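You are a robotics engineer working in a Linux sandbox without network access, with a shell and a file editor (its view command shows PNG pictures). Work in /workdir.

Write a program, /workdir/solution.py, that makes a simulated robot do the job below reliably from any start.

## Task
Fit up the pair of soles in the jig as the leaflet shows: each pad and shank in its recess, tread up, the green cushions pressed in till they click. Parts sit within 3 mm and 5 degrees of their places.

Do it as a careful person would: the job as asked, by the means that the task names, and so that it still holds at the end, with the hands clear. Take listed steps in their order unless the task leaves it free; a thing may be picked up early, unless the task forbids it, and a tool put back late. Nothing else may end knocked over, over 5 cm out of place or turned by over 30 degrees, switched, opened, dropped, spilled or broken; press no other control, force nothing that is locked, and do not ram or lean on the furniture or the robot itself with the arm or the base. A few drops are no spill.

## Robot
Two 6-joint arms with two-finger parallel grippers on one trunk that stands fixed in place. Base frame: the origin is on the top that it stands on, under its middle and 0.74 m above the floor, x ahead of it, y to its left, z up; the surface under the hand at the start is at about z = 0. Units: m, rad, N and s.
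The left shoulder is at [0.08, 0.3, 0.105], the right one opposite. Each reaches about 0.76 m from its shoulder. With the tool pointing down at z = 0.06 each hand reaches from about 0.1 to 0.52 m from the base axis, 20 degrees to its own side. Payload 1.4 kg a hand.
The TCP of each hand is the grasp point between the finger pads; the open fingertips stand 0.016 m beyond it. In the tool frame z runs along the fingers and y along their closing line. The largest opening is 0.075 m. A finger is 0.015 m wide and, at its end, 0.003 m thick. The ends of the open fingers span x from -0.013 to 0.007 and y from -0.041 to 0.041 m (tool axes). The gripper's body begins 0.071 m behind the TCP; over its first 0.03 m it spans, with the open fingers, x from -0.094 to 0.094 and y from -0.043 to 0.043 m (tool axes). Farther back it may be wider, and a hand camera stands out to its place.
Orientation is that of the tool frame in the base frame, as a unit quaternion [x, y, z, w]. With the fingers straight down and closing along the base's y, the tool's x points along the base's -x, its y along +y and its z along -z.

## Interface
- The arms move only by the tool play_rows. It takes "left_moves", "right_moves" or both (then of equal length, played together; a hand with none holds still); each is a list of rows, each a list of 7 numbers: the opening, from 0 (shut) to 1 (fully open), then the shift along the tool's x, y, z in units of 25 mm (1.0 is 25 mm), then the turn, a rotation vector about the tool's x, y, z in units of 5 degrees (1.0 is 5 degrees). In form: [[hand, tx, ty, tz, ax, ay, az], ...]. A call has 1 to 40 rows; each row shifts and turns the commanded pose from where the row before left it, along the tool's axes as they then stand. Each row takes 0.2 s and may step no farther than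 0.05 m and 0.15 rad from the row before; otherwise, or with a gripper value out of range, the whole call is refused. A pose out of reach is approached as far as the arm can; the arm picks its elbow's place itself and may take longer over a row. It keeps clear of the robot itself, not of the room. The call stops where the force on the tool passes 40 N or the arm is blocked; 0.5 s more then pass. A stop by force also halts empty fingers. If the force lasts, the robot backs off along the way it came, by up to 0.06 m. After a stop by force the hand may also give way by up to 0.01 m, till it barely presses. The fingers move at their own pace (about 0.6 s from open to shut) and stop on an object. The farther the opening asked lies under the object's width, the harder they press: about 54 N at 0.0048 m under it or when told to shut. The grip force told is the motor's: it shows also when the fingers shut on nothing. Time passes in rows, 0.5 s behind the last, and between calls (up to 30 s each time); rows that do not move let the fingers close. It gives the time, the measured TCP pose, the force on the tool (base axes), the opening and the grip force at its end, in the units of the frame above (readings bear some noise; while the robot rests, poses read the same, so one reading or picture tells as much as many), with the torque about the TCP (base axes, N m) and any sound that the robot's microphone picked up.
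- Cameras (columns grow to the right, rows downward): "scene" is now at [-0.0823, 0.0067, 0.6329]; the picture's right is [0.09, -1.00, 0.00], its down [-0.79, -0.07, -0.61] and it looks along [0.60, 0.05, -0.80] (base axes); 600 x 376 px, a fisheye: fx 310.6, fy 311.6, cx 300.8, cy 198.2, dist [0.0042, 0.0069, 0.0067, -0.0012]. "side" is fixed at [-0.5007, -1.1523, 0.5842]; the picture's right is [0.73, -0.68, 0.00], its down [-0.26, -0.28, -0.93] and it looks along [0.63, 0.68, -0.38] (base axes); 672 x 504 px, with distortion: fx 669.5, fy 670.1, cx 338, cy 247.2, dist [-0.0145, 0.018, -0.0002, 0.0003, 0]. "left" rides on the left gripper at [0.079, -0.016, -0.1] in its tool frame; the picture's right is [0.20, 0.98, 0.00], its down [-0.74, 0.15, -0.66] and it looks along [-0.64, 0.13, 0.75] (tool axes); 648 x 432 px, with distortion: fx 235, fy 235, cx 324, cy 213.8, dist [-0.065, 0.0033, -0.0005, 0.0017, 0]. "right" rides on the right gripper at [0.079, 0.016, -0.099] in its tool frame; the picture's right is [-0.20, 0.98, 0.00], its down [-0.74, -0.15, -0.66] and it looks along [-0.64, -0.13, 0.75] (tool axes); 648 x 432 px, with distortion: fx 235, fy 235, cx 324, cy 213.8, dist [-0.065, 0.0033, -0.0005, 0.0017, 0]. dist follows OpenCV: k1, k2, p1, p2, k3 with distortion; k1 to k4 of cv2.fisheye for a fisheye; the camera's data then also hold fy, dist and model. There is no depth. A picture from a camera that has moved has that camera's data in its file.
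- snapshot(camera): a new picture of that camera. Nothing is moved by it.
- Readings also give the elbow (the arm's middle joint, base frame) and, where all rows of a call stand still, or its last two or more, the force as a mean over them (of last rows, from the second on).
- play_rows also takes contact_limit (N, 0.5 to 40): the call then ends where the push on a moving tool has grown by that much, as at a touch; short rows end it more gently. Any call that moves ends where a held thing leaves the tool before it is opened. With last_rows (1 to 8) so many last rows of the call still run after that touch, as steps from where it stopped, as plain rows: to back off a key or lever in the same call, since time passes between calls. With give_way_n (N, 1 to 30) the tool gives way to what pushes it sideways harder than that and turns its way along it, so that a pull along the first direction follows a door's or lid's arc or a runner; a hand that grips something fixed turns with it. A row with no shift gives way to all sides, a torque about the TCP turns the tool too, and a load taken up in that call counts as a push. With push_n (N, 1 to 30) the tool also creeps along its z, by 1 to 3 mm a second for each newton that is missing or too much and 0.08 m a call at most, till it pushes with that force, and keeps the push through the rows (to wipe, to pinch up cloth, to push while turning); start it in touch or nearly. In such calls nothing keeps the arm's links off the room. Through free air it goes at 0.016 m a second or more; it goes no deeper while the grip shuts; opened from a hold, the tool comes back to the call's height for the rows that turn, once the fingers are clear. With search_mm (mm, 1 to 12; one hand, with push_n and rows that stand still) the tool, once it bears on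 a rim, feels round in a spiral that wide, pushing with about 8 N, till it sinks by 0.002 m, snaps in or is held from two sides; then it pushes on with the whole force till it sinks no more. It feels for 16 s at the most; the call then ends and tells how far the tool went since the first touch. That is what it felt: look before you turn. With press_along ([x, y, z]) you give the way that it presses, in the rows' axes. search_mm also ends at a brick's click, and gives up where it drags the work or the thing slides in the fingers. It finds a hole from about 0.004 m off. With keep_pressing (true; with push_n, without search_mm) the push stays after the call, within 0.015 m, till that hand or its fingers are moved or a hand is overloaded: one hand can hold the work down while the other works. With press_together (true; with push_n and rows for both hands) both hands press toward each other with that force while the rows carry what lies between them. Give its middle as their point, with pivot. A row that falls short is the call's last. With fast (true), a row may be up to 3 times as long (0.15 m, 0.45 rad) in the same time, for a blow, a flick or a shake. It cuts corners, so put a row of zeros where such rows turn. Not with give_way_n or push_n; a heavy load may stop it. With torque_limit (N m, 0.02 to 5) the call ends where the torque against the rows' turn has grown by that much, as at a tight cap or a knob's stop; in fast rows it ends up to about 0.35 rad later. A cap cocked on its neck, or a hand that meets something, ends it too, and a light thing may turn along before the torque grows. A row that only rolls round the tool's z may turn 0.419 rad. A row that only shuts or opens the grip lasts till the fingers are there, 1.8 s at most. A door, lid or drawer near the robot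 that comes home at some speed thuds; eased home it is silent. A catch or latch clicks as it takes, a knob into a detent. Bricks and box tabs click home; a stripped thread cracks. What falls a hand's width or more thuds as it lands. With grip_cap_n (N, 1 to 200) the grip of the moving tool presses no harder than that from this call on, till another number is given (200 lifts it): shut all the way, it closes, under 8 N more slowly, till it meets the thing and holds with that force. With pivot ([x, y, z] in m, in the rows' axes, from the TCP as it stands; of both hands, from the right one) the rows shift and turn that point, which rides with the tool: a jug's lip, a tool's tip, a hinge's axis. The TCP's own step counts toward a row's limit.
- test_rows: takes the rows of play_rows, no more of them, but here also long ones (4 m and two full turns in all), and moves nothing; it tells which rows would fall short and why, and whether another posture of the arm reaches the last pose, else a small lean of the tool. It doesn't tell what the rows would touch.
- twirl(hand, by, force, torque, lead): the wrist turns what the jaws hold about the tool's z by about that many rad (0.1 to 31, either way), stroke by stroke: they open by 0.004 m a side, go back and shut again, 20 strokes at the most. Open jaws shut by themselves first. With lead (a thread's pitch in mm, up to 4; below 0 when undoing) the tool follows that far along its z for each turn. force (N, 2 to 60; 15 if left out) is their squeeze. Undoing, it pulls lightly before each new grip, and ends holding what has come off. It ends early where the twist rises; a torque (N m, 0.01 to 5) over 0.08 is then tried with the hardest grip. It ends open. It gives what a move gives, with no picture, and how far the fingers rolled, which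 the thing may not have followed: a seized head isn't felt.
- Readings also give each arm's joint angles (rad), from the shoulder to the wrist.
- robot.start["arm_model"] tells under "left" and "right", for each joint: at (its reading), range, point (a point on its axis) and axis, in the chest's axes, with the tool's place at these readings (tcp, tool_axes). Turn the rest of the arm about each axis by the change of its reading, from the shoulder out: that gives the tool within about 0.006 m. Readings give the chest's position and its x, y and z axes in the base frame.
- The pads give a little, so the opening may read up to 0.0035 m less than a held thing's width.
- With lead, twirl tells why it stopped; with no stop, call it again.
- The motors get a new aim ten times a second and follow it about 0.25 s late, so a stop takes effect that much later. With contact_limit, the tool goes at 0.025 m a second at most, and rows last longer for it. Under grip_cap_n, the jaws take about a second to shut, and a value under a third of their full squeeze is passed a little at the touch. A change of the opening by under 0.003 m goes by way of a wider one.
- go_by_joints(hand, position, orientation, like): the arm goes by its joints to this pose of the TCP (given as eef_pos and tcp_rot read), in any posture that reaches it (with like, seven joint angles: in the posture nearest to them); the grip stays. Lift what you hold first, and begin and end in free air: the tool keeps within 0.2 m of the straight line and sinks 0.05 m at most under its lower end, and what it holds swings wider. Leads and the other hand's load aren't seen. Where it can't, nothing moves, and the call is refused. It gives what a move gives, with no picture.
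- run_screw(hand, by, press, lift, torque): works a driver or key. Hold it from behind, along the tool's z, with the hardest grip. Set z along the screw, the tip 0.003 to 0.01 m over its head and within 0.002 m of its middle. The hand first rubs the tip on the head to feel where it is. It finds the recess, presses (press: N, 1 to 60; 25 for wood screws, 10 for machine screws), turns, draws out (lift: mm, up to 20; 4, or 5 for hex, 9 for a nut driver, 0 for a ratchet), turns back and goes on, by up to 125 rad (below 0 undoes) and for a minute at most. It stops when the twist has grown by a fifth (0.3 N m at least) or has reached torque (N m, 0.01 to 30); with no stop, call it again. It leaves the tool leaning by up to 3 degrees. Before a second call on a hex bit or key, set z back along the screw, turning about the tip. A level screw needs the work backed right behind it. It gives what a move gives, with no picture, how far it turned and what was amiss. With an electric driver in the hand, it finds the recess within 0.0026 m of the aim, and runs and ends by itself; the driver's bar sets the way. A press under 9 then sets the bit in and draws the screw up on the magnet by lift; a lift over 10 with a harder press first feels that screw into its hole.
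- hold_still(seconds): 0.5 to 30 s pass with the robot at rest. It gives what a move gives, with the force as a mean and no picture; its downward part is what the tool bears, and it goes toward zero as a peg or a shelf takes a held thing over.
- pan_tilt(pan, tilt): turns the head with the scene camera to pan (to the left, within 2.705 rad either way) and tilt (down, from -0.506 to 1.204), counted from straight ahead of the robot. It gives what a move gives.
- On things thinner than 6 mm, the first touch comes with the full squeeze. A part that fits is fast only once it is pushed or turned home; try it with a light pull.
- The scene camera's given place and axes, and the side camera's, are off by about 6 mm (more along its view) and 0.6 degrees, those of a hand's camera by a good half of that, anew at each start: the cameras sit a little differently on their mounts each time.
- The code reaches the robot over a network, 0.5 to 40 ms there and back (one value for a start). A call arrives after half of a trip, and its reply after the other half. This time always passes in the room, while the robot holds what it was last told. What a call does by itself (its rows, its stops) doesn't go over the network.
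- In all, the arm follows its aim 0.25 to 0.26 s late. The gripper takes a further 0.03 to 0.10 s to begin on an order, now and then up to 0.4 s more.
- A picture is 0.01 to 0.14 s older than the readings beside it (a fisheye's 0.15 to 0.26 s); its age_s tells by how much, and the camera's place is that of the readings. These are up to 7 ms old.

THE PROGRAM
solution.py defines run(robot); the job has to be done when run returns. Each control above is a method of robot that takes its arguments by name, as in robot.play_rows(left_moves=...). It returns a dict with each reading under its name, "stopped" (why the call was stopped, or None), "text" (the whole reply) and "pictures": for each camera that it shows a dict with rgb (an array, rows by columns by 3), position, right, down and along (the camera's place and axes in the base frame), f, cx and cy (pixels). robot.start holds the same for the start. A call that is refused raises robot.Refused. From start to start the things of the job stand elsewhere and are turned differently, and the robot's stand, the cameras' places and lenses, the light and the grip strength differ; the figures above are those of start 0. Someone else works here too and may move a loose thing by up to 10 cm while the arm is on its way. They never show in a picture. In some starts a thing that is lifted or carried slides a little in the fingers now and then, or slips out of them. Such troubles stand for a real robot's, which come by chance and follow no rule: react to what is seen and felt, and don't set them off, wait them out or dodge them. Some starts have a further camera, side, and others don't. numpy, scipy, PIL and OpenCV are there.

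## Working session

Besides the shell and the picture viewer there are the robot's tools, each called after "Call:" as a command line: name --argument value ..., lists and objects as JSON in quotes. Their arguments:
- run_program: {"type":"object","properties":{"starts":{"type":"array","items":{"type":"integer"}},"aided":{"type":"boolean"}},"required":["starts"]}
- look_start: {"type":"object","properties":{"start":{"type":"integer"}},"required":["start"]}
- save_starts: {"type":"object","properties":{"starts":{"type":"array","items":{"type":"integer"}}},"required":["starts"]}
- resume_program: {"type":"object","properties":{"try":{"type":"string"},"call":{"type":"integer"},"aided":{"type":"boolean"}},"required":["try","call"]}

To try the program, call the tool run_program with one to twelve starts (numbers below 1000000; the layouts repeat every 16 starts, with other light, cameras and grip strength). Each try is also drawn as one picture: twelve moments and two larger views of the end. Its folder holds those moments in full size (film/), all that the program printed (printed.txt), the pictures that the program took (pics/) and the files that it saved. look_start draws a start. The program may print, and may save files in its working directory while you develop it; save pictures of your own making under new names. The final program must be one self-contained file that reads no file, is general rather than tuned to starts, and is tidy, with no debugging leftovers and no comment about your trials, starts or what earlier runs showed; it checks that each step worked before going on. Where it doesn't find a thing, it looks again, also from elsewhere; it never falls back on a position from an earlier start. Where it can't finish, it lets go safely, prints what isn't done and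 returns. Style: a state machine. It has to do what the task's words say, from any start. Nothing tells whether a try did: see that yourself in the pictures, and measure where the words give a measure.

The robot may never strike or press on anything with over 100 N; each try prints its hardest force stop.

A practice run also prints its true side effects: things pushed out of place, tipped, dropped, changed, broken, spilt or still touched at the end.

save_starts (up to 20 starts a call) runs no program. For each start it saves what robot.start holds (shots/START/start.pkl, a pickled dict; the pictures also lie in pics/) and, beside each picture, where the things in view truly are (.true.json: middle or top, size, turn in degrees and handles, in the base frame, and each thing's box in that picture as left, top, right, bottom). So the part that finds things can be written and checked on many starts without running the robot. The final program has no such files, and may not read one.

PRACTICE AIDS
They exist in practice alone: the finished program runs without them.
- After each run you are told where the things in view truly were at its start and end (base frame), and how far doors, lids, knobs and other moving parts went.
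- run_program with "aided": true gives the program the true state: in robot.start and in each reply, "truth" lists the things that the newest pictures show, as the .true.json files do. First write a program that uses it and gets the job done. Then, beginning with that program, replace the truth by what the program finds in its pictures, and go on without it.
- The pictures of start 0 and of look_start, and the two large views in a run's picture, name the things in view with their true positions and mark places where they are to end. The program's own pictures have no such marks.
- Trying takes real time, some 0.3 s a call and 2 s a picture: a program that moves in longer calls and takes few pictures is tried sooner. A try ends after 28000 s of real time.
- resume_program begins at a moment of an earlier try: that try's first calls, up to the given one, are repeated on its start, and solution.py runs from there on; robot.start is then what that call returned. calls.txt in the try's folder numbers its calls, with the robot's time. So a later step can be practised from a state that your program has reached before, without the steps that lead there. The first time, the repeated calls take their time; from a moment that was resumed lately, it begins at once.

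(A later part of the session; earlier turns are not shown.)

```bash
cd /workdir; cat src/p3_arm.py
```

```text
# ---------------------------------------------------------------------------------------------------- the room

# Points that bound the gripper's body and its camera, in the tool's frame.
BODY = np.array([[x, s * y, z] for s in (-1, 1) for x, y, z in [
    (-0.094, 0.043, -0.071), (-0.04, 0.052, -0.068), (0.012, 0.052, -0.065), (0.098, 0.035, -0.086),
    (0.113, 0.035, -0.103), (0.08, 0.035, -0.135), (-0.094, 0.04, -0.13), (-0.085, 0.035, -0.2)]])
WALL_X, TRAVEL_HEIGHT = 0.755, 0.06


class Setback(Exception):
    """A step did not work; the state machine decides how to go on."""


def hand_points(width):
    return np.vstack([finger_corners(width, side)[[0, 3, 4]].reshape(-1, 3) for side in (-1, 1)] + [BODY])


class Room:
    """The things that stand too tall to be passed over."""

    def __init__(self):
        self.jig = None
        self.leaflet = None

    def clearance(self, X):
        """How far the nearest of some points is from the wall, the leaflet, the head's mast and the arms' bases."""
        gaps = [WALL_X - X[:, 0], norm(X[:, :2]) - np.where(X[:, 2] < 0.08, 0.055, 0.04)]
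        gaps += [np.maximum(norm(X[:, :2] - base[:2]) - 0.045, X[:, 2] - 0.15) for base in BASE.values()]
        if self.leaflet is not None:
            x, y, z = apply(inv(self.leaflet), X).T
            gaps.append(np.max([np.abs(x) - LEAFLET_HALF - 0.01, LEAFLET_LEAN * z - y, z - 0.27], 0))
        return np.min(gaps)


# ------------------------------------------------------------------------------------------------------ an arm
# What parts an arm's readings from its true pose: joint offsets, the seats of its base and of its camera, sag under
# load and backlash. These are the usual values and their spreads; Calibration finds the actual ones.

OFFSET, FOOT, SEAT, SAG, LASH = (slice(k, k + 6) for k in range(0, 30, 6))
MODEL_USUAL = np.r_[np.zeros(10), -0.012, np.zeros(7),
                    0, 0.0008, 0.0014, 0.007, 0.011, 0, 0.0034, 0.0012, 0.0007, 0.0008, 0.002, 0.002]
MODEL_SPREAD = np.r_[0.015, 0.015, 0.015, 0.06, 0.045, 0.045, 0.02, 0.02, 0.02, 0.008, 0.012, 0,
                     0.003, 0.003, 0.006, 0.006, 0.006, 0.006,
                     0, 0.0005, 0.0006, 0.004, 0.005, 0, 0.0007, 0.0003, 0.0003, 0.0005, 0.0008, 0.0008]
JOINT_NOISE = 0.001
HOME = np.array([0, 0.44, 1.29, 1.42, 0, 0])


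class Arm:
    """Moves one arm to true poses, making up for its reading errors and its joints' friction."""

    def __init__(self, robot, hand, room):
        self.robot, self.hand, self.room = robot, hand, room
        self.model = MODEL_USUAL.copy()
        self.friction = np.array([0.0055, 0.0075, 0.016, 0.013, 0.015, 0.016])
        self.u, self.side = None, np.zeros(6)
        self.read(robot.start)
        self.aim = self.u.copy()
        self.opening = float(np.clip(self.width / FULL_OPENING, 0, 1))
        self.load = np.zeros((0, 3))

    # What the readings mean.

    def read(self, reply):
        s, q = SIDE[self.hand], reply[self.hand + "_joint angles"]
        u = np.array([-s * q[0], q[1], q[3], q[4], s * (q[5] - np.pi / 2), -s * q[6]])
        miss, J = jacobian(lambda d: forward(self.hand, u + d)[:3, 3] - reply[self.hand + "_eef_pos"], 6)
        u -= J.T @ np.linalg.solve(J @ J.T + 0.03 * np.eye(3), miss)
        if self.u is not None:
            lash, lag = np.maximum(self.model[LASH], 0.0005), self.aim - u
            pushed = (np.abs(u - self.u) > 0.02) & (np.abs(lag) > 0.003)
            self.side = np.where(pushed, np.sign(lag), np.clip(self.side + (u - self.u) / lash, -1, 1))
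        self.u, self.width, self.reply = u, reply[self.hand + "_gripper_width"], reply

    def joints(self, u, side, model):
        return u + model[OFFSET] + model[SAG] * gravity_torques(self.hand, u) - model[LASH] * side

    def foot(self, model=None):
        """The motion that takes the arm from where it is read to stand to where it stands."""
        T = step((self.model if model is None else model)[FOOT])
        T[:3, 3] += BASE[self.hand] - T[:3, :3] @ BASE[self.hand]
        return T

    def tool_at(self, q, model=None):
        return self.foot(model) @ forward(self.hand, q)

    def camera_on(self, tool, model=None):
        return tool @ CAMERA_MOUNT[self.hand] @ step((self.model if model is None else model)[SEAT])

    @property
    def q(self):
        """The true joint angles."""
        return self.joints(self.u, self.side, self.model)

    @property
    def tool(self):
        return self.tool_at(self.q)

    def reading_for(self, q, side=0.0):
        return 2 * q - self.joints(q, side, self.model)

    def solve(self, T):
        """True joint angles for a true tool pose; None where the arm cannot take it."""
        q = inverse(self.hand, inv(self.foot()) @ T)
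        return q if q is not None and within_limits(q - self.model[OFFSET]) else None

    def look(self, margin=4):
        tool = self.tool
        view = View(self.robot.snapshot(camera=self.hand)["pictures"][self.hand], self.camera_on(tool))
        view.hide_hand(tool, self.width, margin)
        keep(self, view)  #DEV
        return view

    # Where it may go.

    def points(self, T, width=None):
        return apply(T, np.vstack([hand_points(self.opening * FULL_OPENING if width is None else width), self.load]))

    def clearance(self, q, width=None):
        """The least distance of the hand and its load from tall things and from the arm's own upper link."""
        X = self.points(self.tool_at(q), width)
        shoulder, elbow = apply(self.foot(), np.array(links(self.hand, q)[:2]))
        along = np.clip((X - shoulder) @ (elbow - shoulder) / UPPER_ARM ** 2, 0, 1)
        return min(self.room.clearance(X), norm(X - shoulder - along[:, None] * (elbow - shoulder)).min() - 0.035)

    def lowest(self, q):
        return self.points(self.tool_at(q))[:, 2].min()

    def lifted(self, q, height):
        """Joint angles near q with which nothing of the hand hangs lower than a height."""
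        q = q.copy()
        for _ in range(6):
            short = height - self.lowest(q)
            if short < 0.001:
                break
            higher = inverse(self.hand, raised(forward(self.hand, q), short))
            q = q - [0, short / 0.5, 0, 0, 0, 0] if higher is None else higher
            q = np.clip(q, JOINT_MIN + self.model[OFFSET], JOINT_MAX + self.model[OFFSET])
        return q

    def leg(self, a, b, height):
        count = int(np.abs(b - a).max() / 0.08) + 1
        return [self.lifted(a + (b - a) * k / count, height) for k in range(1, count)] + [b]

    def route(self, goal, height=TRAVEL_HEIGHT):
        """A path of joint angles to a goal that keeps clear of the room; None if there is none."""
        start = self.q
        height = min(height, self.lowest(goal))
        margin = min(0.02, self.clearance(start) - 0.003, self.clearance(goal) - 0.003)
        middle = (start + goal) / 2

        def drawn_in(q, roll):
            return self.lifted(np.array([q[0], 0.45, 1.85, 1.0, 0, roll]), height)

        for stops in ([], [drawn_in(middle, middle[5])], [drawn_in(start, start[5]), drawn_in(goal, goal[5])],
                      [drawn_in(start, start[5]), drawn_in(middle, 0), drawn_in(goal, goal[5])]):
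            corners = [start] + stops + [goal]
            path = [q for a, b in zip(corners, corners[1:]) for q in self.leg(a, b, height)]
            if all(self.clearance(q) > margin for q in path):
                return path
        return None

    # Moving.

    def drag(self, q, direction):
        """How far the aim has to lead the joints for them to move in a direction."""
        load = np.abs(gravity_torques(self.hand, q))
        return direction * (self.friction + [0, 0.0017 * load[1], 0, 0, 0, 0]) - load * [0, 0.0003, 0.0008, 0.005, 0, 0]

    def rows(self, aims, openings=None):
        """Rows that take the commanded pose through a list of aims, split where a step would be too long."""
        rows, last = [], self.aim
        for aim, opening in zip(aims, openings or [self.opening] * len(aims)):
            count = 1
            while True:
                poses = [forward(self.hand, last + (aim - last) * k / count) for k in range(count + 1)]
                steps = [gap(A, B) for A, B in zip(poses, poses[1:])]
                if all(norm(s[:3]) < 0.048 and norm(s[3:]) < 0.145 for s in steps):
                    break
                count += 1
            rows += [[float(opening), *map(float, s[:3] / 0.025), *map(float, s[3:] / np.radians(5))] for s in steps]
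            last = aim
        return rows

    def play(self, aims, openings=None):
        aims = [np.clip(aim, JOINT_MIN - 0.04, JOINT_MAX + 0.04) for aim in aims]
        rows = self.rows(aims, openings)
        self.aim, self.opening = aims[-1], rows[-1][0]
        for k in range(0, len(rows), 40):
            reply = self.robot.play_rows(**{self.hand + "_moves": rows[k:k + 40]})
            note(self, reply)  #DEV
            if reply["stopped"]:
                self.read(reply)
                self.aim = self.u.copy()
                raise Setback(f"the {self.hand} arm was stopped: {reply['stopped']}")
        self.read(reply)
        return reply

    def aims_along(self, path):
        aims, last, direction = [], self.q, self.side
        for q in path:
            direction = np.where(np.abs(q - last) > 0.0005, np.sign(q - last), direction)
            aims.append(self.reading_for(q, direction) + self.drag(q, direction))
            last = q
        return aims

    def follow(self, path):
        """Runs along a path of true joint angles, slowing toward its end."""
        before = path[-2] if len(path) > 1 else self.q
        if np.abs(path[-1] - before).max() > 0.03:
            path = path[:-1] + [before + (path[-1] - before) * k for k in (0.6, 0.9, 1.0)]
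        return self.play(self.aims_along(path))

    def travel(self, goal, height=TRAVEL_HEIGHT):
        if self.lowest(self.q) < height - 0.015:
            self.follow(self.leg(self.q, self.lifted(self.q, height), 0.0))
        path = self.route(goal, height)
        if path is None:
            raise Setback(f"no free path for the {self.hand} arm")
        self.follow(path)

    def line(self, T, pace=0.015):
        """True joint angles along the straight way to a pose."""
        start = self.tool
        way = gap(start, T)
        count = int(max(norm(way[:3]) / pace, norm(way[3:]) / 0.08)) + 1
        path = [self.solve(start @ step(way * k / count)) for k in range(1, count + 1)]
        if path[-1] is None:
            raise Setback(f"a pose is out of the {self.hand} arm's reach")
        return [q for q in path if q is not None]

    def glide(self, T, pace=0.015):
        return self.follow(self.line(T, pace))

    def settle(self, T, across=0.001, height=0.0007, turn=0.006, tries=6):
        """Brings the tool to a pose by short corrections; tells whether it came within the tolerances."""
        goal = self.solve(T)
        if goal is None:
            raise Setback(f"a pose is out of the {self.hand} arm's reach")
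        scale = np.array([across, across, height, 0.012, 0.012, turn])
        extra = np.zeros((2, 6))
        for attempt in range(tries + 1):
            q, axes = self.q, np.kron(np.eye(2), T[:3, :3]) / scale[:, None]
            miss, J = jacobian(lambda d: axes @ gap(T, self.tool_at(q + d)), 6)
            log("   settle", (miss * scale * 1e3).round(1))  #DEV
            if np.abs(miss).max() < 1 or attempt == tries:
                return bool(np.abs(miss).max() < 1)
            change = self.fewest_joints(miss, J)
            way = np.sign(change)
            slack = way * np.where(way > 0, extra[0], extra[1])
            moving = self.reading_for(q + change, way) + self.drag(q, way) + slack
            resting = self.u + np.clip(self.aim - self.u, self.drag(q, -0.6), self.drag(q, 0.6))
            self.play([np.where(way != 0, moving, resting)])
            short = (q + change - self.q) * way
            STEPS.append((q, change, self.q - q, self.aim - self.u, self.drag(q, way), slack))  #DEV
            extra += [way > 0, way < 0] * np.clip(np.where(short > 0.8 * np.abs(change), short + 0.001, short), -0.004, 0.004)

    @staticmethod
    def fewest_joints(miss, J):
        """The joint changes that best remove an error, given that each joint that moves also errs a little."""
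        def outcome(chosen):
            change = np.zeros(6)
            change[chosen] = -np.linalg.lstsq(J[:, chosen], miss, rcond=None)[0]
            return np.sum((miss + J @ change) ** 2) + 0.0012 ** 2 * np.sum(J[:, chosen] ** 2), change
        choices = [list(c) for n in range(1, 7) for c in itertools.combinations(range(6), n)]
        return min(map(outcome, choices), key=lambda pair: pair[0])[1]

    def grip(self, width):
        return self.play([self.aim], [float(np.clip(width / FULL_OPENING, 0, 1))])

    def rest(self, yaw=0.9):
        self.travel(np.array([yaw * SIDE[self.hand], -0.15, 1.6, 1.2, 0, 0]), 0.1)


# ------------------------------------------------------------------------------------------------- calibration

class Calibration:
    """A Kalman filter over both arms' models and the jig's place, fed with the hand cameras' views of the jig."""

    def __init__(self, arms, room):
        self.arms, self.room = arms, room
        self.slots = {hand: np.r_[30 * k:30 * k + 30, 60:63] for k, hand in enumerate(arms)}
        self.state = np.r_[MODEL_USUAL, MODEL_USUAL, room.jig[:2, 3], heading(room.jig)]
        self.covariance = np.diag(np.r_[MODEL_SPREAD, MODEL_SPREAD, 0.02, 0.02, 0.04] ** 2)
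        self.random = np.random.default_rng(0)
        for arm in arms.values():
            self.update(arm, lambda x, arm=arm: (arm.tool_at(arm.joints(HOME, 0, x), x)
                                                 - forward(arm.hand, HOME))[:3, 3], np.eye(3) * 0.004 ** 2)

    def update(self, arm, miss, noise):
        """Takes in a measurement: `miss` of the arm's part of the state is zero but for noise."""
        slot, state = self.slots[arm.hand], self.state
        for _ in range(3):
            value, J = jacobian(lambda d: miss(state[slot] + d), 33)
            H = np.zeros((len(value), 63))
            H[:, slot] = J
            spread = H @ self.covariance @ H.T + noise
            surprise = value + H @ (self.state - state)
            gain = self.covariance @ H.T @ np.linalg.inv(spread)
            state = self.state - gain @ surprise
        log("   surprise %.1f" % (surprise @ np.linalg.solve(spread, surprise)))  #DEV
        if surprise @ np.linalg.solve(spread, surprise) > 80:
            return False
        self.state, self.covariance = state, self.covariance - gain @ spread @ gain.T
        for hand, each in self.arms.items():
            each.model = state[self.slots[hand]][:30]
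        self.room.jig = flat(state[60], state[61], 0, state[62])
        return True

    @staticmethod
    def jig_in_camera(arm, u, side, x):
        return inv(arm.camera_on(arm.tool_at(arm.joints(u, side, x), x), x)) @ flat(x[30], x[31], 0, x[32])

    def sensitivity(self, arm, u, side):
        x = self.state[self.slots[arm.hand]]
        M = self.jig_in_camera(arm, u, side, x)
        return jacobian(lambda d: gap(M, self.jig_in_camera(arm, u, side, x + d)), 33)[1]

    def doubt(self, arm):
        slot = self.slots[arm.hand]
        return self.covariance[np.ix_(slot, slot)]

    def search(self, view, spread):
        """The jig's pose in a view, among random poses around the expected one, drawn ever closer to the best."""
        rim, inward = (a[::3] for a in pocket_edges())
        border = Outline(box(JIG_HALF), 0.015)
        pale, dark = rim - 0.005 * inward, rim + 0.007 * inward
        inside, outside = (at_height(border.grown(d), JIG_TOP) for d in (-0.007, 0.012))
        shade = cv2.GaussianBlur(view.bright, (0, 0), 1.5)
        plate = cv2.GaussianBlur(sharpened(view.likeness(DARK)), (0, 0), 2.5)

        def contrast(field, Ms, high, low, scale):
            a, b = (view.pixels(X @ Ms[:, :3, :3].transpose(0, 2, 1) + Ms[:, None, :3, 3]) for X in (high, low))
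            steps = np.clip((sample(field, a) - sample(field, b)) / scale, -1, 1)
            return np.mean(steps * (view.shows(a) & view.shows(b)), 1)

        M, mean = inv(view.place) @ self.room.jig, np.zeros(6)
        for count in (1500, 600, 400, 400, 400):
            draws = self.random.multivariate_normal(mean, spread, count, check_valid="ignore")
            Ms = np.array([M @ step(d) for d in draws])
            score = contrast(shade, Ms, pale, dark, 0.2) + 0.5 * contrast(plate, Ms, inside, outside, 2.0)
            best = draws[np.argsort(score)[-20:]]
            mean, spread = best.mean(0), np.cov(best.T) + 0.1 * spread
        return view.place @ M @ step(mean)

    def observe(self, arm):
        """Takes a picture of the jig and learns from it; tells whether that worked."""
        view, u, side = arm.look(8), arm.u, arm.side
        J = self.sensitivity(arm, u, side)
        jitter = JOINT_NOISE ** 2 * J[:, OFFSET] @ J[:, OFFSET].T
        spread = J @ self.doubt(arm) @ J.T + jitter
        guess = self.search(view, 2 * spread) if np.trace(spread[:3, :3]) > 0.002 ** 2 else self.room.jig
        fit = Fit(view, view.rgb[..., 0], guess, pocket_edges(), (7, 5, 3, 2, 2), IN_SPACE, 4)
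        log("   jig fit", round(fit.support, 2), round(fit.seen, 2), (gap(self.room.jig, fit.pose) * 1e3).round(1))  #DEV
        if fit.support < 0.6 or fit.seen < 0.2:
            return False
        M = inv(view.place) @ fit.pose
        noise = np.linalg.inv(fit.information + np.eye(6)) + jitter + np.diag([2e-4] * 3 + [7e-4] * 3) ** 2
        return self.update(arm, lambda x: gap(M, self.jig_in_camera(arm, u, side, x)), noise)

    def viewpoints(self, arm, count=120):
        """Random postures from which the hand camera sees most of the jig's pockets."""
        rim, found = pocket_edges()[0][::8], []
        for _ in range(40000):
            draw = self.random.uniform
            place = BASE[arm.hand] * [1, 1, 0] + rz(draw(-1.5, 1.5)) @ [draw(0.15, 0.58), 0, draw(0.07, 0.2)]
            if norm(place - self.room.jig[:3, 3]) > 0.42:
                continue
            T = pose(rotmat([*self.random.normal(0, 0.35, 2), 0]) @ rz(draw(-np.pi, np.pi)) @ DOWN, place)
            x, y, z = apply(inv(arm.camera_on(T)) @ self.room.jig, rim).T
            in_sight = (np.abs(x) < 1.3 * z) & (y > -0.85 * z) & (y < np.where(np.abs(x) < 0.6 * z, 0.0, 0.5) * z)
            q = arm.solve(T) if in_sight.mean() > 0.6 else None
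            if q is not None and arm.clearance(q) > 0.04 and arm.lowest(q) > 0.06:
                found.append(q)
                if len(found) == count:
                    break
        return found

    def interest(self, arm):
        """Weights on the state whose product with its covariance is the mean square error of work on the table."""
        x, rows = self.state[self.slots[arm.hand]], []
        for yaw, (shoulder, elbow), roll in itertools.product((-0.7, 0.3), ((0.3, 2.3), (1.0, 1.1)), (-1.5, 0, 1.5)):
            u = np.array([yaw * SIDE[arm.hand], shoulder, elbow, np.pi - shoulder - elbow, 0, roll])
            T = arm.tool_at(arm.joints(u, 0, x), x)
            J = jacobian(lambda d: gap(T, arm.tool_at(arm.joints(u, 0, x + d), x + d)), 33)[1]
            rows.append(J[2:5] * [[1], [0.1], [0.1]])
        rows.append(np.eye(33)[12:14])
        rows = np.vstack(rows)
        return rows.T @ rows / 12

    def calibrate(self, arm, views=12):
        """Visits the viewpoints that tell most, until the arm is known well enough."""
        postures, interest = self.viewpoints(arm), self.interest(arm)
        Js = [self.sensitivity(arm, q, 0) for q in postures]
        learnt = 0
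        for _ in range(2 * views):
            doubt = self.doubt(arm)
            log("  doubt %.2f mm" % (1e3 * np.sqrt(np.trace(interest @ doubt))))  #DEV
            if learnt >= views or not postures:
                break
            height = 0.06 if learnt > 1 else 0.1

            def worth(k):
                J = Js[k]
                noise = JOINT_NOISE ** 2 * J[:, OFFSET] @ J[:, OFFSET].T + np.diag([4e-4] * 3 + [2e-3] * 3) ** 2
                gain = np.trace(interest @ doubt @ J.T @ np.linalg.solve(J @ doubt @ J.T + noise, J @ doubt))
                return gain * (arm.lowest(postures[k]) > height) / (3 + np.abs(postures[k] - arm.q).max())

            best = max(range(len(postures)), key=worth)
            Js.pop(best)
            path = arm.route(postures.pop(best), height + 0.01)
            if path is not None:
                arm.follow(path)
                learnt += self.observe(arm)
        return learnt >= views // 2
```

```bash
cd /workdir; cat src/p4_plan.py src/p5_job.py src/d0_head.py src/e1.py; cat dev/ld.py
```

```text
# ---------------------------------------------------------------------------------------------------- planning

class Thing:
    """A loose item. Its shape is None until a close look has told how it lies."""

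    def __init__(self, kind, T, shape=None):
        self.kind, self.pose, self.shape = kind, T, shape

    @property
    def xy(self):
        return self.pose[:2, 3]

    @property
    def top(self):
        return self.pose[2, 3] + SHAPES[self.kind, 1].height

    def footprint(self):
        if self.shape is None:
            angles = np.arange(16) * np.pi / 8
            return self.xy + (SHAPES[self.kind, 1].radius + 0.005) * np.column_stack([np.cos(angles), np.sin(angles)])
        return apply(self.pose, at_height(self.shape.outline.points, 0))[:, :2]


class Relief:
    """A map of how high things stand on the table."""

    def __init__(self, room, arms, things):
        self.room, self.low, self.spacing = room, np.array([-0.2, -1.1]), 0.002
        self.heights = np.zeros((550, 1100), np.float32)
        areas = [(apply(room.jig, at_height(box(JIG_HALF), 0))[:, :2], JIG_TOP)]
        areas += [(apply(arm.foot(), BASE[arm.hand])[:2] + box((0.04, 0.105)), 0.02) for arm in arms.values()]
        areas += [(thing.footprint(), thing.top) for thing in things]
        for points, height in sorted(areas, key=lambda area: area[1]):
            cv2.fillPoly(self.heights, [np.int32(16 * (points - self.low)[:, ::-1] / self.spacing)], height, shift=4)
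        self.padded = cv2.dilate(self.heights, np.ones((3, 3)))
        self.distances = cv2.distanceTransform(np.uint8(self.heights == 0), cv2.DIST_L2, 5) * self.spacing

    def cells(self, X):
        index = np.int32((X[..., :2] - self.low) / self.spacing + 0.5)
        return np.clip(index[..., 0], 0, 549), np.clip(index[..., 1], 0, 1099)

    def headroom(self, X):
        return np.min(X[:, 2] - self.padded[self.cells(X)])

    def space(self, X):
        """How far points are from anything else on the table and from the ends of the working area."""
        sideways = 0.6 - np.abs(X[:, 1] - self.room.jig[1, 3])
        return min(self.distances[self.cells(X)].min(), self.room.clearance(X), sideways.min(), X[:, 0].min())


class Grasp:
    """One way for an arm to hold an item: the tool's pose in the item's frame."""

    def __init__(self, arm, shape, grip, flip, tilt):
        point, angle, self.width = grip
        self.arm, self.shape, self.tilt = arm, shape, tilt
        R = rz(angle - np.pi / 2 + flip) @ ry(tilt) @ DOWN
        tips = finger_corners(0, 1)[:2].reshape(-1, 3) @ R.T
        lowest = tips[np.argmin(tips[:, 2] + 0.3 * norm(tips[:, :2] - tips[:4, :2].mean(0)))]
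        height = 0.0105 if shape.kind == "midsole" else 0.0035
        centre = np.array([*point, height]) - [*(0.5 * lowest[:2]), tips[:, 2].min()]
        self.tool = pose(R, centre)
        self.opening = min(self.width + 0.02, FULL_OPENING)

    def strain(self, T, relief=None):
        """How awkward the grasp is with the item at a pose; infinite where it cannot be done."""
        arm, tool = self.arm, T @ self.tool
        q = arm.solve(tool)
        if q is None or arm.solve(hover(tool, 0.035)) is None:
            return np.inf
        slack = np.minimum(q - arm.model[OFFSET] - JOINT_MIN, JOINT_MAX + arm.model[OFFSET] - q).min()
        body = apply(tool, BODY)[:, 2].min() - max(T[2, 3], 0.0)
        if slack < 0.05 or body < 0.035 or arm.clearance(q, self.opening) < 0.01:
            return np.inf
        if relief is not None:
            fingers = np.vstack([finger_corners(w, side)[:4].reshape(-1, 3) for side in (-1, 1)
                                 for w in (self.width + 0.01, self.opening + 0.004)])
            if relief.headroom(apply(tool, np.vstack([fingers, BODY]))) < 0.0005:
                return np.inf
        return 0.02 / slack + 0.1 * abs(q[5]) + max(0.0, 1.0 - q[2])


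def hover(tool, height):
    """A tool pose drawn back by a height, partly along the fingers."""
    way = UP - tool[:3, 2]
    return pose(tool[:3, :3], tool[:3, 3] + height * way / way[2])


def grasps(arms, shape):
    """All grasps of an item, the plainest first."""
    tilts = np.radians([0, -10, 10, -20, 20, -30, 30, -40])
    return [Grasp(arm, shape, grip, flip, tilt) for tilt in tilts for grip in shape.grips
            for arm in arms.values() for flip in (0, np.pi)]


def plan_move(arms, thing, place, relief):
    """A grasp and a pose to take a thing to: its place if one grasp will do, else a free spot on the way."""
    shape = thing.shape
    every = grasps(arms, shape)
    at_start = {g: g.strain(thing.pose, relief) + 2 * abs(g.tilt) for g in every}
    at_place = {g: g.strain(place) + 2 * abs(g.tilt) for g in every if abs(g.tilt) < 0.4}
    direct = min(at_place, key=lambda g: at_start[g] + at_place[g])
    if np.isfinite(at_start[direct] + at_place[direct]):
        return direct, place
    first = sorted((g for g in every if np.isfinite(at_start[g])), key=at_start.get)[:6]
    second = sorted((g for g in at_place if np.isfinite(at_place[g])), key=at_place.get)[:4]
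    if not first:
        return None, None
    rim = at_height(np.vstack([shape.outline.points[::4], 0.5 * shape.outline.points[::8]]), 0)
    spots = [flat(x, y, 0, yaw) for x in np.arange(0.12, 0.52, 0.02) for y in np.arange(-0.7, 0.71, 0.02)
             if relief.space(np.array([[x, y, 0]])) > 0.04 for yaw in np.radians(np.arange(0, 360, 20))]
    spots.sort(key=lambda T: norm(T[:2, 3] - thing.xy) + norm(T[:2, 3] - place[:2, 3]))
    options = []
    for T in spots:
        space = relief.space(apply(T, rim))
        if space < 0.018:
            continue
        onward = min((g.strain(T, relief) + at_place[g] for g in second), default=np.inf)
        if np.isfinite(onward):
            cost, grasp = min(((g.strain(T, relief) + at_start[g], g) for g in first), key=lambda pair: pair[0])
            if np.isfinite(cost):
                options.append((cost + onward + 0.01 / space, grasp, T))
        if len(options) == 60:
            break
    return min(options, key=lambda option: option[0])[1:] if options else (None, None)


def viewpoint(arms, target, height=0.075, skip=0):
    """An arm and joint angles with which its camera has a close, clear view of a point."""
    options = []
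    for arm in arms.values():
        out = target[:2] - BASE[arm.hand][:2]
        bearing = np.arctan2(out[1], out[0])
        for tilt, back, roll in itertools.product((0, 0.25, 0.5, -0.25, -0.5), (0, 0.04, 0.08, 0.13, -0.04, -0.08),
                                                  (0, 0.8, -0.8, 1.6, -1.6)):
            T = pose(rz(bearing) @ ry(-tilt) @ rz(roll) @ DOWN, target + rz(bearing) @ [-back, 0, height])
            x, y, z = apply(inv(arm.camera_on(T)), target)
            if not (abs(x) < 0.8 * z and -0.6 * z < y < -0.2 * z + 0.1 * abs(x)):
                continue
            q = arm.solve(T)
            if q is not None and arm.clearance(q, FULL_OPENING) > 0.02 and arm.lowest(q) > 0.05:
                eye = arm.camera_on(T)[:3, 3] - target
                options.append((10 * norm(eye) + 2 * norm(eye[:2]) / eye[2] + 0.2 * abs(roll) + norm(out), arm, q))
    options.sort(key=lambda option: option[0])
    return options[min(skip, len(options) - 1)][1:] if options else (None, None)


# ----------------------------------------------------------------------------------------------------- the job

TABLE = Grid((-0.01, -0.95), (0.76, 0.85), 0.003)
ON_SOLE = ("white", "yellow")


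class Job:
    def __init__(self, robot):
        self.robot, self.room = robot, Room()
        self.arms = {hand: Arm(robot, hand, self.room) for hand in SIDE}
        self.head_seat = np.eye(4)
        self.loose, self.seated = [], {}
        self.thing = self.arm = self.grasp = self.target = self.held = None

    # Looking.

    def head_view(self, pan):
        self.robot.pan_tilt(pan=float(pan), tilt=0.98)
        self.robot.hold_still(seconds=0.5)
        view = View(self.robot.snapshot(camera="scene")["pictures"]["scene"])
        view.place = view.place @ self.head_seat
        keep(None, view)  #DEV
        return view

    def hide_arms(self, view):
        cube = 0.035 * np.array(list(itertools.product((-1, 1), repeat=3)))
        for arm in self.arms.values():
            foot = apply(arm.foot(), BASE[arm.hand]) * [1, 1, 0]
            joints = np.vstack([foot + 0.035 * UP, apply(arm.foot(), np.array(links(arm.hand, arm.q)[:4]))])
            for a, b in zip(joints, joints[1:]):
                view.hide(np.vstack([a + cube, b + cube]), 2)
            view.hide(arm.points(arm.tool), 4)
            view.hide(foot + at_height(box((0.038, 0.102)), 0.01), 1)

    def park(self):
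        for arm in self.arms.values():
            arm.rest(1.9)

    def spot_things(self, views):
        """The loose things in the head camera's views."""
        things = []
        for view in views:
            self.hide_arms(view)
            for kind, xy in spot_parts(view, TABLE):
                if abs(xy[1] - self.room.jig[1, 3]) < 0.66 and all(norm(xy - t.xy) > 0.025 for t in things):
                    things.append(Thing(kind, flat(*xy)))
        for mirror in (1, -1):
            if ("midsole", mirror) not in self.seated:
                score, T = max((spot_midsole(view, mirror) for view in views), key=lambda pair: pair[0])
                if score > 0.5:
                    things.append(Thing("midsole", T, SHAPES["midsole", mirror]))
        log("things", [(t.kind, *t.xy.round(3).tolist()) for t in things])  #DEV
        return things

    def prepare(self):
        self.park()
        views = [self.head_view(pan) for pan in (0.55, 0.0, -0.55)]
        score, self.room.jig = spot_jig(views[1], Grid((0.1, -0.6), (0.64, 0.6), 0.006))
        self.room.leaflet = spot_leaflet(views[1], self.room.jig)
        seen_at = self.room.jig
        calibration = Calibration(self.arms, self.room)
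        for arm in self.arms.values():
            arm.rest(0.3)
            calibration.calibrate(arm)
            arm.rest(1.9)
        view = views[1]
        fit = Fit(view, view.rgb[..., 0], seen_at, pocket_edges(), (4, 3, 2, 2), (0.01, 0.01, 0.006, 0.003, 0.003, 0.03), 4)
        self.head_seat = inv(view.place) @ self.room.jig @ inv(fit.pose) @ view.place
        log("head", fit.support, (gap(np.eye(4), self.head_seat) * 1e3).round(1))  #DEV
        for view in views:
            view.place = view.place @ self.head_seat
        self.room.leaflet = spot_leaflet(views[1], self.room.jig)
        self.loose = self.spot_things(views)

    def relief(self):
        others = [t for t in self.loose + list(self.seated.values()) if t is not self.thing]
        return Relief(self.room, self.arms, others)

    def use(self, arm):
        """Makes an arm the working one, with the other out of its way."""
        for other in self.arms.values():
            if other is not arm and other.q[0] * SIDE[other.hand] < 0.8:
                other.rest()
        self.arm = arm

    def refit(self, view, thing, reaches, freedom=ON_PLANE):
        if thing.kind == "midsole":
            return fit_midsole(view, thing.shape.mirror, thing.pose, reaches, freedom)
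        return fit_part(view, thing.shape, thing.pose, reaches, freedom)

    def recognise(self, view, thing):
        """Finds a thing near where it is thought to lie, and notes its shape and pose; tells whether it was there."""
        if thing.shape is not None:
            fit = self.refit(view, thing, (8, 6, 4, 2, 2))
            log("   refit", thing.kind, round(fit.support, 2), round(fit.seen, 2), (gap(thing.pose, fit.pose) * 1e3).round(1))  #DEV
            if fit.support > 0.65 and fit.seen > 0.4:
                thing.pose = fit.pose
                return True
        if thing.kind == "midsole":
            score, T = spot_midsole(view, thing.shape.mirror)
            fit = fit_midsole(view, thing.shape.mirror, T, (8, 6, 4, 2, 2), ON_PLANE)
            fits = [(thing.shape, fit)]
        else:
            spots = [xy for kind, xy in spot_parts(view, Grid(thing.xy - 0.16, thing.xy + 0.16, 0.0015))
                     if kind == thing.kind or {COLOUR[kind], COLOUR[thing.kind]} == set(DARK)]
            others = [t for t in self.loose if t is not thing]
            spots = [xy for xy in spots if all(norm(xy - t.xy) > min(0.025, norm(xy - thing.xy)) for t in others)]
            spots.sort(key=lambda xy: norm(xy - thing.xy))
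            fits = (identify_part(view, thing.kind, xy) for xy in spots[:3])
        for shape, fit in fits:
            log("   found", shape.name, round(fit.support, 2), round(fit.seen, 2), fit.pose[:3, 3], np.degrees(heading(fit.pose)).round(1))  #DEV
            if fit.support > 0.6 and fit.seen > 0.5:
                thing.shape, thing.pose = shape, fit.pose
                return True
        return False

    def place_of(self, shape):
        base = self.room.jig if shape.kind == "midsole" else self.seated["midsole", shape.mirror].pose
        return base @ shape.seat

    # The states.

    def find(self):
        thing = self.thing
        arm, q = viewpoint(self.arms, np.array([*thing.xy, thing.top]), 0.14 if thing.kind == "midsole" else 0.075)
        self.use(arm)
        arm.opening = 1.0
        arm.travel(q)
        view = arm.look()
        if not self.recognise(view, thing):
            raise Setback(f"no {thing.kind} where it was seen")
        for other in self.loose:
            if other.shape is None and norm(other.xy - thing.xy) < 0.12:
                self.recognise(view, other)
        return "plan"

    def plan(self):
        thing = self.thing
        if thing.kind not in HANDED:
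            free = [SHAPES[thing.kind, m] for m in (1, -1) if (thing.kind, m) not in self.seated]
            thing.shape = min(free, key=lambda shape: norm(self.place_of(shape)[:2, 3] - thing.xy))
        place = self.place_of(thing.shape)
        if thing.kind == "cushion":
            place = place @ flat(0, 0, 0, 0)
        self.grasp, self.target = plan_move(self.arms, thing, place, self.relief())
        self.final = self.target is place
        log("plan", thing.shape.name, self.grasp and (self.grasp.arm.hand, np.degrees(self.grasp.tilt).round(), self.final, self.target[:2, 3]))  #DEV
        return "fetch" if self.grasp is None else "pick"

    def pick(self):
        thing, grasp, arm = self.thing, self.grasp, self.grasp.arm
        self.use(arm)
        arm.opening = grasp.opening / FULL_OPENING
        planned = thing.pose
        above = arm.solve(hover(planned @ grasp.tool, 0.035))
        arm.travel(arm.lifted(above, TRAVEL_HEIGHT))
        arm.follow(arm.leg(arm.q, above, 0.0))
        if not self.recognise(arm.look(), thing):
            return "find"
        moved = gap(planned, thing.pose)
        if norm(moved[:3]) > 0.012 or norm(moved[3:]) > 0.1:
            return "plan"
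        T = thing.pose @ grasp.tool
        arm.follow(arm.line(hover(T, 0.015)) + [arm.solve(hover(T, d)) for d in (0.008, 0.003, 0.001)])
        arm.settle(T, across=0.002, turn=0.015)
        arm.grip(0.0)
        log("   width %.1f of %.1f" % (arm.width * 1e3, grasp.width * 1e3), (gap(T, arm.tool) * 1e3).round(1))  #DEV
        if abs(arm.width - grasp.width + 0.0015) > 0.005:
            raise Setback(f"the {thing.kind} is not in the fingers")
        fit = self.refit(arm.look(), thing, (6, 4, 2, 2))
        log("   gripped", round(fit.support, 2), round(fit.seen, 2), (gap(thing.pose, fit.pose) * 1e3).round(1))  #DEV
        self.held = inv(arm.tool) @ fit.pose
        arm.load = apply(self.held, thing.shape.hull())
        arm.glide(hover(arm.tool, 0.03))
        return "place" if self.final else "set_down"

    def carry_to(self, T):
        arm = self.arm
        above = arm.solve(T @ inv(self.held))
        arm.travel(arm.lifted(above, TRAVEL_HEIGHT))
        arm.follow(arm.leg(arm.q, above, 0.0))

    def let_go(self, extra=0.008):
        arm = self.arm
        arm.grip(arm.width + extra)
        arm.load, self.held = np.zeros((0, 3)), None
        arm.glide(hover(arm.tool, 0.03))

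    def set_down(self):
        arm, thing = self.arm, self.thing
        self.carry_to(raised(self.target, 0.02))
        arm.glide(raised(self.target, -0.002) @ inv(self.held), 0.008)
        T = arm.tool @ self.held
        thing.pose = flat(*T[:2, 3], 0, heading(T))
        self.let_go(0.016)
        return "find"


import pickle, time as _time
KEPT = []; STEPS = []; TAG = [""]; CLOCK = [0.0]; TRUTH = {}
np.set_printoptions(precision=4, suppress=True, linewidth=200)
def log(*a):
    with open("log.txt", "a") as f: print("[%6.1f]" % CLOCK[0], *a, file=f)
def keep(arm, view):
    d = dict(tag=TAG[0], lens={k: v for k, v in view.lens.items() if k != "rgb"}, png=cv2.imencode(".png", np.asarray(view.lens["rgb"]))[1], place=view.place, clock=CLOCK[0])
    if arm is not None: d.update(hand=arm.hand, u=arm.u, side=arm.side, aim=arm.aim, model=arm.model, width=arm.width, tool=arm.tool)
    with open("kept.pkl", "ab") as f: pickle.dump(d, f)
    KEPT.append(1); log("   pic", len(KEPT) - 1, TAG[0])
def note(arm, reply):
    CLOCK[0] = reply["clock"]
    extra = [l for l in reply["text"].split("\n") if l.strip() and not l.startswith(("clock", "left_", "right_", "chest", "head")) and "joints allow" not in l]
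    if reply["stopped"] or extra: log("!!", reply["stopped"], extra)
def survey(robot, arms, room):
    for arm in arms.values(): arm.opening = 1.0; arm.rest(1.9)
    views = []
    for pan in (0.55, 0.0, -0.55):
        robot.pan_tilt(pan=pan, tilt=0.98); robot.hold_still(seconds=0.5)
        r = robot.snapshot(camera="scene"); v = View(r["pictures"]["scene"]); keep(None, v); views.append(v)
    sc, room.jig = spot_jig(views[1], Grid((0.1, -0.55), (0.62, 0.55), 0.006))
    room.leaflet = spot_leaflet(views[1], room.jig)
    log("jig", sc, room.jig[:2, 3], None if room.leaflet is None else room.leaflet[:2, 3])
    return views
def run(robot):
    room = Room(); arms = {h: Arm(robot, h, room) for h in SIDE}
    log({k: v for k, v in robot.start.items() if "joint" in k or "pos" in k})
    views = survey(robot, arms, room)
    cal = Calibration(arms, room)
    spots = [s for s in spot_parts(views[1], Grid((-0.02, -0.92), (0.8, 0.8), 0.003))]
    for h, arm in arms.items():
        TAG[0] = "cal"; arm.rest(0.3); t = _time.time()
        log(h, cal.calibrate(arm), arm.model, room.jig[:2, 3], _time.time() - t)
        mine = [s for s in spots if np.sign(s[1][1]) == SIDE[h] and 0.2 < norm(s[1] - BASE[h][:2]) < 0.48][:3]
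        for kind, xy in mine:
            TAG[0] = "part %s %.3f %.3f" % (kind, *xy); d = xy - BASE[h][:2]; a = np.arctan2(d[1], d[0])
            q = arm.solve(pose(rz(a) @ DOWN, [*(xy - 0.0 * d / norm(d)), 0.08]))
            if q is None or arm.clearance(q) < 0.02: continue
            arm.travel(q); log("  miss", (gap(arm.tool, arm.tool_at(q)) * 1e3).round(1)); v = arm.look()
            sp = [s for s in spot_parts(v, Grid(xy - 0.1, xy + 0.1, 0.0015)) if s[0] == kind]
            if sp:
                sh, f = identify_part(v, kind, sp[0][1]); log("  found", sh.name, f.pose[:2, 3], np.degrees(heading(f.pose)), f.support, f.seen)
        arm.rest()
    pickle.dump((cal.state, cal.covariance), open("cal.pkl", "wb"))
import glob,pickle,sys,time
from util import *
for _f in sorted(glob.glob('/workdir/src/p[0-9]*.py')): exec(compile(open(_f).read(),_f,'exec'),globals())
from lay import truth
def draw(view,X,col=(255,0,255),im=None,k=1):
    im=np.array(view.lens['rgb']) if im is None else im
    for u,v in view.project(X): cv2.circle(im,(int((u+.5)*k*16-8),int((v+.5)*k*16-8)),10,col,-1,shift=4)
    return im
def tpose(t): return flat(t['centre'][0],t['centre'][1],t['foot_top_z'][0],np.radians(t['yaw']))
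exec(open('/workdir/src/d0_head.py').read()); keep=lambda *a:None
def kept(run):
    out=[]
    with open(f'/workdir/runs/{run}/kept.pkl','rb') as f:
        while True:
            try: out.append(pickle.load(f))
            except EOFError: return out
def kview(d,margin=4):
    v=View(dict(d['lens'],rgb=cv2.imdecode(d['png'],1)),d['place'])
    if 'tool' in d: v.hide_hand(d['tool'],d['width'],margin)
    return v
log=lambda *a:print(*a)
```

View /workdir/start0/pics/000_scene.png

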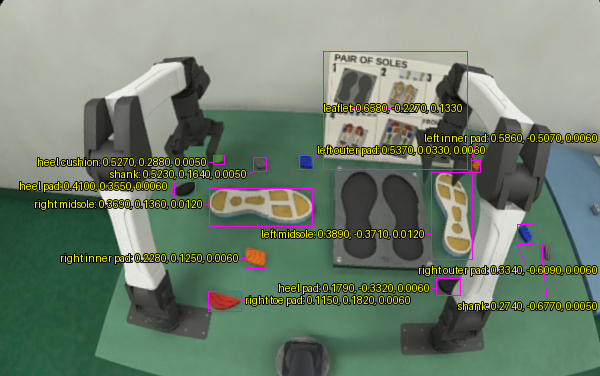

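```bash
cd /workdir; cat dev/lay.py dev/util.py; ls dev runs/005_start1; cat runs/005_start1/log.txt | head -120
```

```text
import json,glob,numpy as np
def truth(s):
    d={}
    for f in glob.glob(f'/workdir/shots/{s}/pics/*.true.json'):
        for t in json.load(open(f))['things']:
            d[json.dumps([t['name'],t['centre']])]=t
    return sorted(d.values(),key=lambda t:t['name'])
if __name__=='__main__':
    for s in range(16):
        T=truth(s); out=[]
        for t in T:
            x,y,_=t['centre']; n=''.join(w[0] for w in t['name'].split())
            if n in('l',) or 'pad' in t['name'] or 'sole' in t['name'] or 'shank' in t['name'] or 'cushion' in t['name']:
                r=min(np.hypot(x-.06,y-.3),np.hypot(x-.06,y+.3))
                out.append(f"{n}({x:.2f},{y:.2f},{t['yaw']:.0f})"+(f"*{r:.2f}" if (r>0.5 or r<0.17) and n!='l' else ''))
        print(s,len(out),' '.join(out))
import numpy as np, cv2, pickle
from PIL import Image
np.set_printoptions(precision=4,suppress=True,linewidth=220)
def montage(ims, cols, path, scale=1.0, labels=None):
    ims=[cv2.resize(np.ascontiguousarray(i),None,fx=scale,fy=scale,interpolation=cv2.INTER_AREA if scale<1 else cv2.INTER_CUBIC) for i in ims]
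    h=max(i.shape[0] for i in ims); w=max(i.shape[1] for i in ims); rows=(len(ims)+cols-1)//cols
    W=np.zeros((rows*h,cols*w,3),np.uint8)
    for k,i in enumerate(ims):
        if i.ndim==2: i=np.dstack([i]*3)
        i=i.copy()
        if labels is not None: cv2.putText(i,str(labels[k]),(3,14),0,0.5,(255,255,0),1)
        W[(k//cols)*h:(k//cols)*h+i.shape[0],(k%cols)*w:(k%cols)*w+i.shape[1]]=i
    Image.fromarray(W).save(path)
def scatter(x,y,size=(300,300),title='',line=False):
    im=np.full((size[1],size[0],3),255,np.uint8); x=np.asarray(x,float); y=np.asarray(y,float)
    x0,x1,y0,y1=x.min(),x.max()+1e-9,y.min(),y.max()+1e-9
    P=lambda a,b:(int(10+(a-x0)/(x1-x0)*(size[0]-20)),int(size[1]-10-(b-y0)/(y1-y0)*(size[1]-40)))
    cv2.line(im,P(x0,0),P(x1,0),(200,200,200)); cv2.line(im,P(0,y0),P(0,y1),(200,200,200))
    for a,b in zip(x,y): cv2.circle(im,P(a,b),2,(0,0,200),-1)
    cv2.putText(im,'%s x %.2f..%.2f y %.2f..%.2f'%(title,x0,x1,y0,y1),(3,14),0,0.4,(0,0,0)); return im
dev:
b1.py
b2.py
b3.py
b4.py
b5.py
b6.py
b7.py
b8.py
b9.py
cal5.pkl
cam.py
drv.py
edge.py
ex1.py
ex2.py
kfit.py
kin.py
lay.py
ld.py
m0.pkl
m1.pkl
m2.pkl
parts.pkl
t_f2.py
t_f3.py
t_fr.py
t_kin.py
util.py
v0.pkl
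x0.pkl
x0.py
x1.py
x2.py
x3.py
x4.py
x5.py
x6.py
x7.py
y1.py
y10.py
y11.py
y12.py
y2.py
y3.py
y4.py
y5.py
y6.py
y7.py
y8.py
y9.py

runs/005_start1:
cal.pkl
calls.txt
film
film.png
kept.pkl
pics
printed.txt
solution.pycat: runs/005_start1/log.txt: No such file or directory
```

```bash
cd /workdir; head -30 runs/005_start1/calls.txt | cut -c1-200; wc -l runs/005_start1/calls.txt; python dev/lay.py
```

```text
1 5.8 s play_rows
2 11.6 s play_rows
3 12.9 s pan_tilt
4 13.9 s hold_still
5 13.9 s snapshot
6 15.5 s pan_tilt
7 16.5 s hold_still
8 16.5 s snapshot
9 18.0 s pan_tilt
10 19.0 s hold_still
11 19.0 s snapshot
12 26.0 s play_rows
13 30.2 s play_rows
14 30.2 s snapshot
15 35.3 s play_rows
16 35.3 s snapshot
17 38.7 s play_rows
18 38.7 s snapshot
19 44.3 s play_rows
20 44.3 s snapshot
21 48.0 s play_rows
22 48.0 s snapshot
23 51.7 s play_rows
24 51.7 s snapshot
25 55.6 s play_rows
26 55.6 s snapshot
27 57.9 s play_rows
28 57.9 s snapshot
29 63.8 s play_rows
30 63.8 s snapshot
77 runs/005_start1/calls.txt
0 15 hc(0.53,0.29,-132) hc(0.32,-0.54,5) hp(0.18,-0.33,-90)*0.12 hp(0.41,0.35,-52) l(0.66,-0.23,-90) lip(0.59,-0.51,-89)*0.57 lm(0.39,-0.37,-97) lop(0.54,0.03,100)*0.55 ltp(0.43,-0.59,-52) rip(0.23,0.12,170) rm(0.37,0.14,-177) rop(0.33,-0.61,-73) rtp(0.12,0.18,68)*0.13 s(0.52,0.16,130) s(0.27,-0.68,-118)
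1 15 hc(0.53,0.41,5) hc(0.24,-0.31,19) hp(0.17,-0.21,118)*0.14 hp(0.38,0.35,100) l(0.64,0.00,-91) lip(0.49,-0.31,67) lm(0.35,-0.21,-91) lop(0.53,0.34,-135) ltp(0.15,-0.08,-63) rip(0.15,0.26,-119)*0.10 rm(0.37,0.22,-88) rop(0.27,-0.39,-106) rtp(0.13,0.06,14) s(0.43,0.55,-90) s(0.34,-0.45,67)
2 15 hc(0.37,0.23,-96) hc(0.17,-0.47,-111) hp(0.65,-0.41,-106)*0.60 hp(0.10,0.02,129) l(0.64,-0.08,-86) lip(0.54,-0.44,135) lm(0.35,-0.26,86) lop(0.56,0.19,-48)*0.51 ltp(0.37,-0.39,-40) rip(0.36,0.34,-44) rm(0.37,0.12,-88) rop(0.30,-0.50,-72) rtp(0.26,0.38,40) s(0.10,0.17,-149)*0.13 s(0.43,-0.48,30)
3 14 hc(0.31,0.44,-169) hc(0.52,-0.09,29)*0.51 hp(0.43,-0.36,-14) hp(0.26,0.53,132) lip(0.40,-0.26,134) lm(0.23,-0.05,-86) lop(0.68,0.46,83)*0.64 ltp(0.53,-0.22,142) rip(0.49,0.41,57) rm(0.28,0.31,-93) rop(0.26,-0.17,-132) rtp(0.38,0.60,-113) s(0.22,0.65,151) s(0.41,-0.05,-61)
4 15 hc(0.14,-0.15,-82) hc(0.26,-0.62,-165) hp(0.41,-0.64,137) hp(0.43,0.04,10) l(0.66,-0.15,-88) lip(0.65,-0.66,28)*0.69 lm(0.16,-0.47,99) lop(0.47,0.21,-57) ltp(0.28,-0.80,87)*0.55 rip(0.30,0.22,-168) rm(0.37,-0.08,-88) rop(0.15,-0.62,-77) rtp(0.35,0.12,175) s(0.59,0.15,-47)*0.56 s(0.38,-0.77,-48)*0.57
5 15 hc(0.29,0.40,78) hc(0.36,-0.35,-47) hp(0.25,-0.37,-45) hp(0.48,0.43,84) l(0.66,-0.11,-91) lip(0.53,-0.42,44) lm(0.37,-0.26,-92) lop(0.44,0.27,62) ltp(0.43,-0.52,-23) rip(0.37,0.24,9) rm(0.37,0.12,-88) rop(0.40,-0.42,-93) rtp(0.17,0.25,-113)*0.12 s(0.29,0.27,80) s(0.20,-0.45,75)
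6 15 hc(0.58,0.12,-87)*0.55 hc(0.54,-0.53,-173)*0.53 hp(0.63,-0.67,-129)*0.68 hp(0.36,0.08,-110) l(0.66,-0.25,-89) lip(0.36,-0.59,-173) lm(0.16,-0.48,89) lop(0.28,0.18,-79) ltp(0.10,-0.62,-85) rip(0.28,0.04,164) rm(0.41,-0.08,84) rop(0.20,-0.58,-111) rtp(0.21,-0.07,-59) s(0.47,0.05,-114) s(0.39,-0.45,177)
7 15 hc(0.44,0.08,116) hc(0.21,-0.64,86) hp(0.17,-0.53,-26) hp(0.11,0.01,-79) l(0.66,-0.28,-89) lip(0.47,-0.64,88)*0.53 lm(0.39,-0.48,-87) lop(0.20,0.07,152) ltp(0.31,-0.80,-52)*0.55 rip(0.35,0.16,109) rm(0.38,-0.08,-91) rop(0.29,-0.71,-115) rtp(0.58,0.06,79)*0.57 s(0.51,0.04,97)*0.52 s(0.32,-0.60,-169)
8 15 hc(0.55,0.33,-103) hc(0.54,-0.34,-118) hp(0.41,-0.37,-158) hp(0.55,0.42,68)*0.50 l(0.65,0.02,-90) lip(0.31,-0.29,-133) lm(0.33,-0.15,95) lop(0.41,0.45,-89) ltp(0.46,-0.27,138) rip(0.29,0.46,-27) rm(0.38,0.27,-87) rop(0.20,-0.38,-101)*0.16 rtp(0.13,0.22,98)*0.11 s(0.31,0.37,124) s(0.55,-0.26,102)
9 14 hc(0.39,0.15,-116) hc(0.38,-0.61,-168) hp(0.43,-0.68,30)*0.53 hp(0.10,0.14,96)*0.16 lip(0.17,-0.56,-108) lm(0.39,-0.50,-99) lop(0.29,0.22,-63) ltp(0.55,-0.74,22)*0.66 rip(0.59,0.08,57)*0.57 rm(0.40,-0.04,-73) rop(0.26,-0.63,-115) rtp(0.11,-0.02,91) s(0.22,0.15,-131) s(0.28,-0.71,45)
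10 15 hc(0.18,0.23,47)*0.14 hc(0.11,-0.43,-105)*0.14 hp(0.29,-0.40,148) hp(0.53,0.38,-112) l(0.66,-0.19,-91) lip(0.50,-0.41,-5) lm(0.41,-0.27,79) lop(0.14,0.13,63) ltp(0.38,-0.56,99) rip(0.37,0.29,-7) rm(0.37,0.13,-85) rop(0.19,-0.35,-123)*0.14 rtp(0.64,0.18,-73)*0.59 s(0.27,0.28,-55) s(0.40,-0.42,100)
11 15 hc(0.26,0.40,-22) hc(0.61,-0.28,161)*0.55 hp(0.43,-0.42,175) hp(0.36,0.47,-98) l(0.64,-0.01,-88) lip(0.31,-0.28,-21) lm(0.35,-0.16,-91) lop(0.60,0.27,126)*0.54 ltp(0.33,-0.45,139) rip(0.19,0.27,-69)*0.14 rm(0.38,0.26,-86) rop(0.34,-0.36,-83) rtp(0.49,0.45,-157) s(0.35,0.38,-97) s(0.09,-0.16,0)*0.14
12 14 hc(0.38,0.23,18) hc(0.55,-0.59,8)*0.57 hp(0.45,-0.79,-164)*0.63 hp(0.40,0.07,-10) lip(0.42,-0.59,39) lm(0.37,-0.47,-90) lop(0.54,0.07,-137)*0.53 ltp(0.22,-0.75,19) rip(0.22,0.15,133) rm(0.29,-0.06,-85) rop(0.16,-0.58,-117) rtp(0.22,0.06,144) s(0.38,0.17,57) s(0.64,-0.71,-64)*0.71
13 15 hc(0.48,0.32,23) hc(0.46,-0.47,-174) hp(0.36,-0.52,-17) hp(0.30,0.30,66) l(0.65,-0.04,-91) lip(0.62,-0.41,98)*0.57 lm(0.34,-0.28,-102) lop(0.46,0.23,-44) ltp(0.36,-0.43,-10) rip(0.12,0.19,-105)*0.12 rm(0.37,0.12,-88) rop(0.21,-0.48,-112) rtp(0.37,0.45,114) s(0.62,0.24,-61)*0.56 s(0.26,-0.40,-168)
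14 14 hc(0.36,0.20,-93) hc(0.29,-0.55,-115) hp(0.40,-0.66,-107) hp(0.16,0.17,36)*0.16 lip(0.51,-0.65,148)*0.57 lm(0.35,-0.38,-86) lop(0.63,0.18,-46)*0.58 ltp(0.58,-0.48,44)*0.56 rip(0.18,-0.02,-145) rm(0.37,0.02,-88) rop(0.40,-0.57,-110) rtp(0.41,0.33,-83) s(0.44,0.21,146) s(0.39,-0.49,-62)
15 14 hc(0.36,0.21,177) hc(0.29,-0.49,-53) hp(0.39,-0.39,-36) hp(0.18,0.31,163)*0.12 lip(0.60,-0.35,-98)*0.54 lm(0.35,-0.28,-93) lop(0.57,0.26,-41)*0.51 ltp(0.30,-0.39,-70) rip(0.46,0.24,99) rm(0.37,0.12,-88) rop(0.22,-0.41,-102) rtp(0.28,0.29,-33) s(0.42,0.46,155) s(0.54,-0.57,47)*0.55
```

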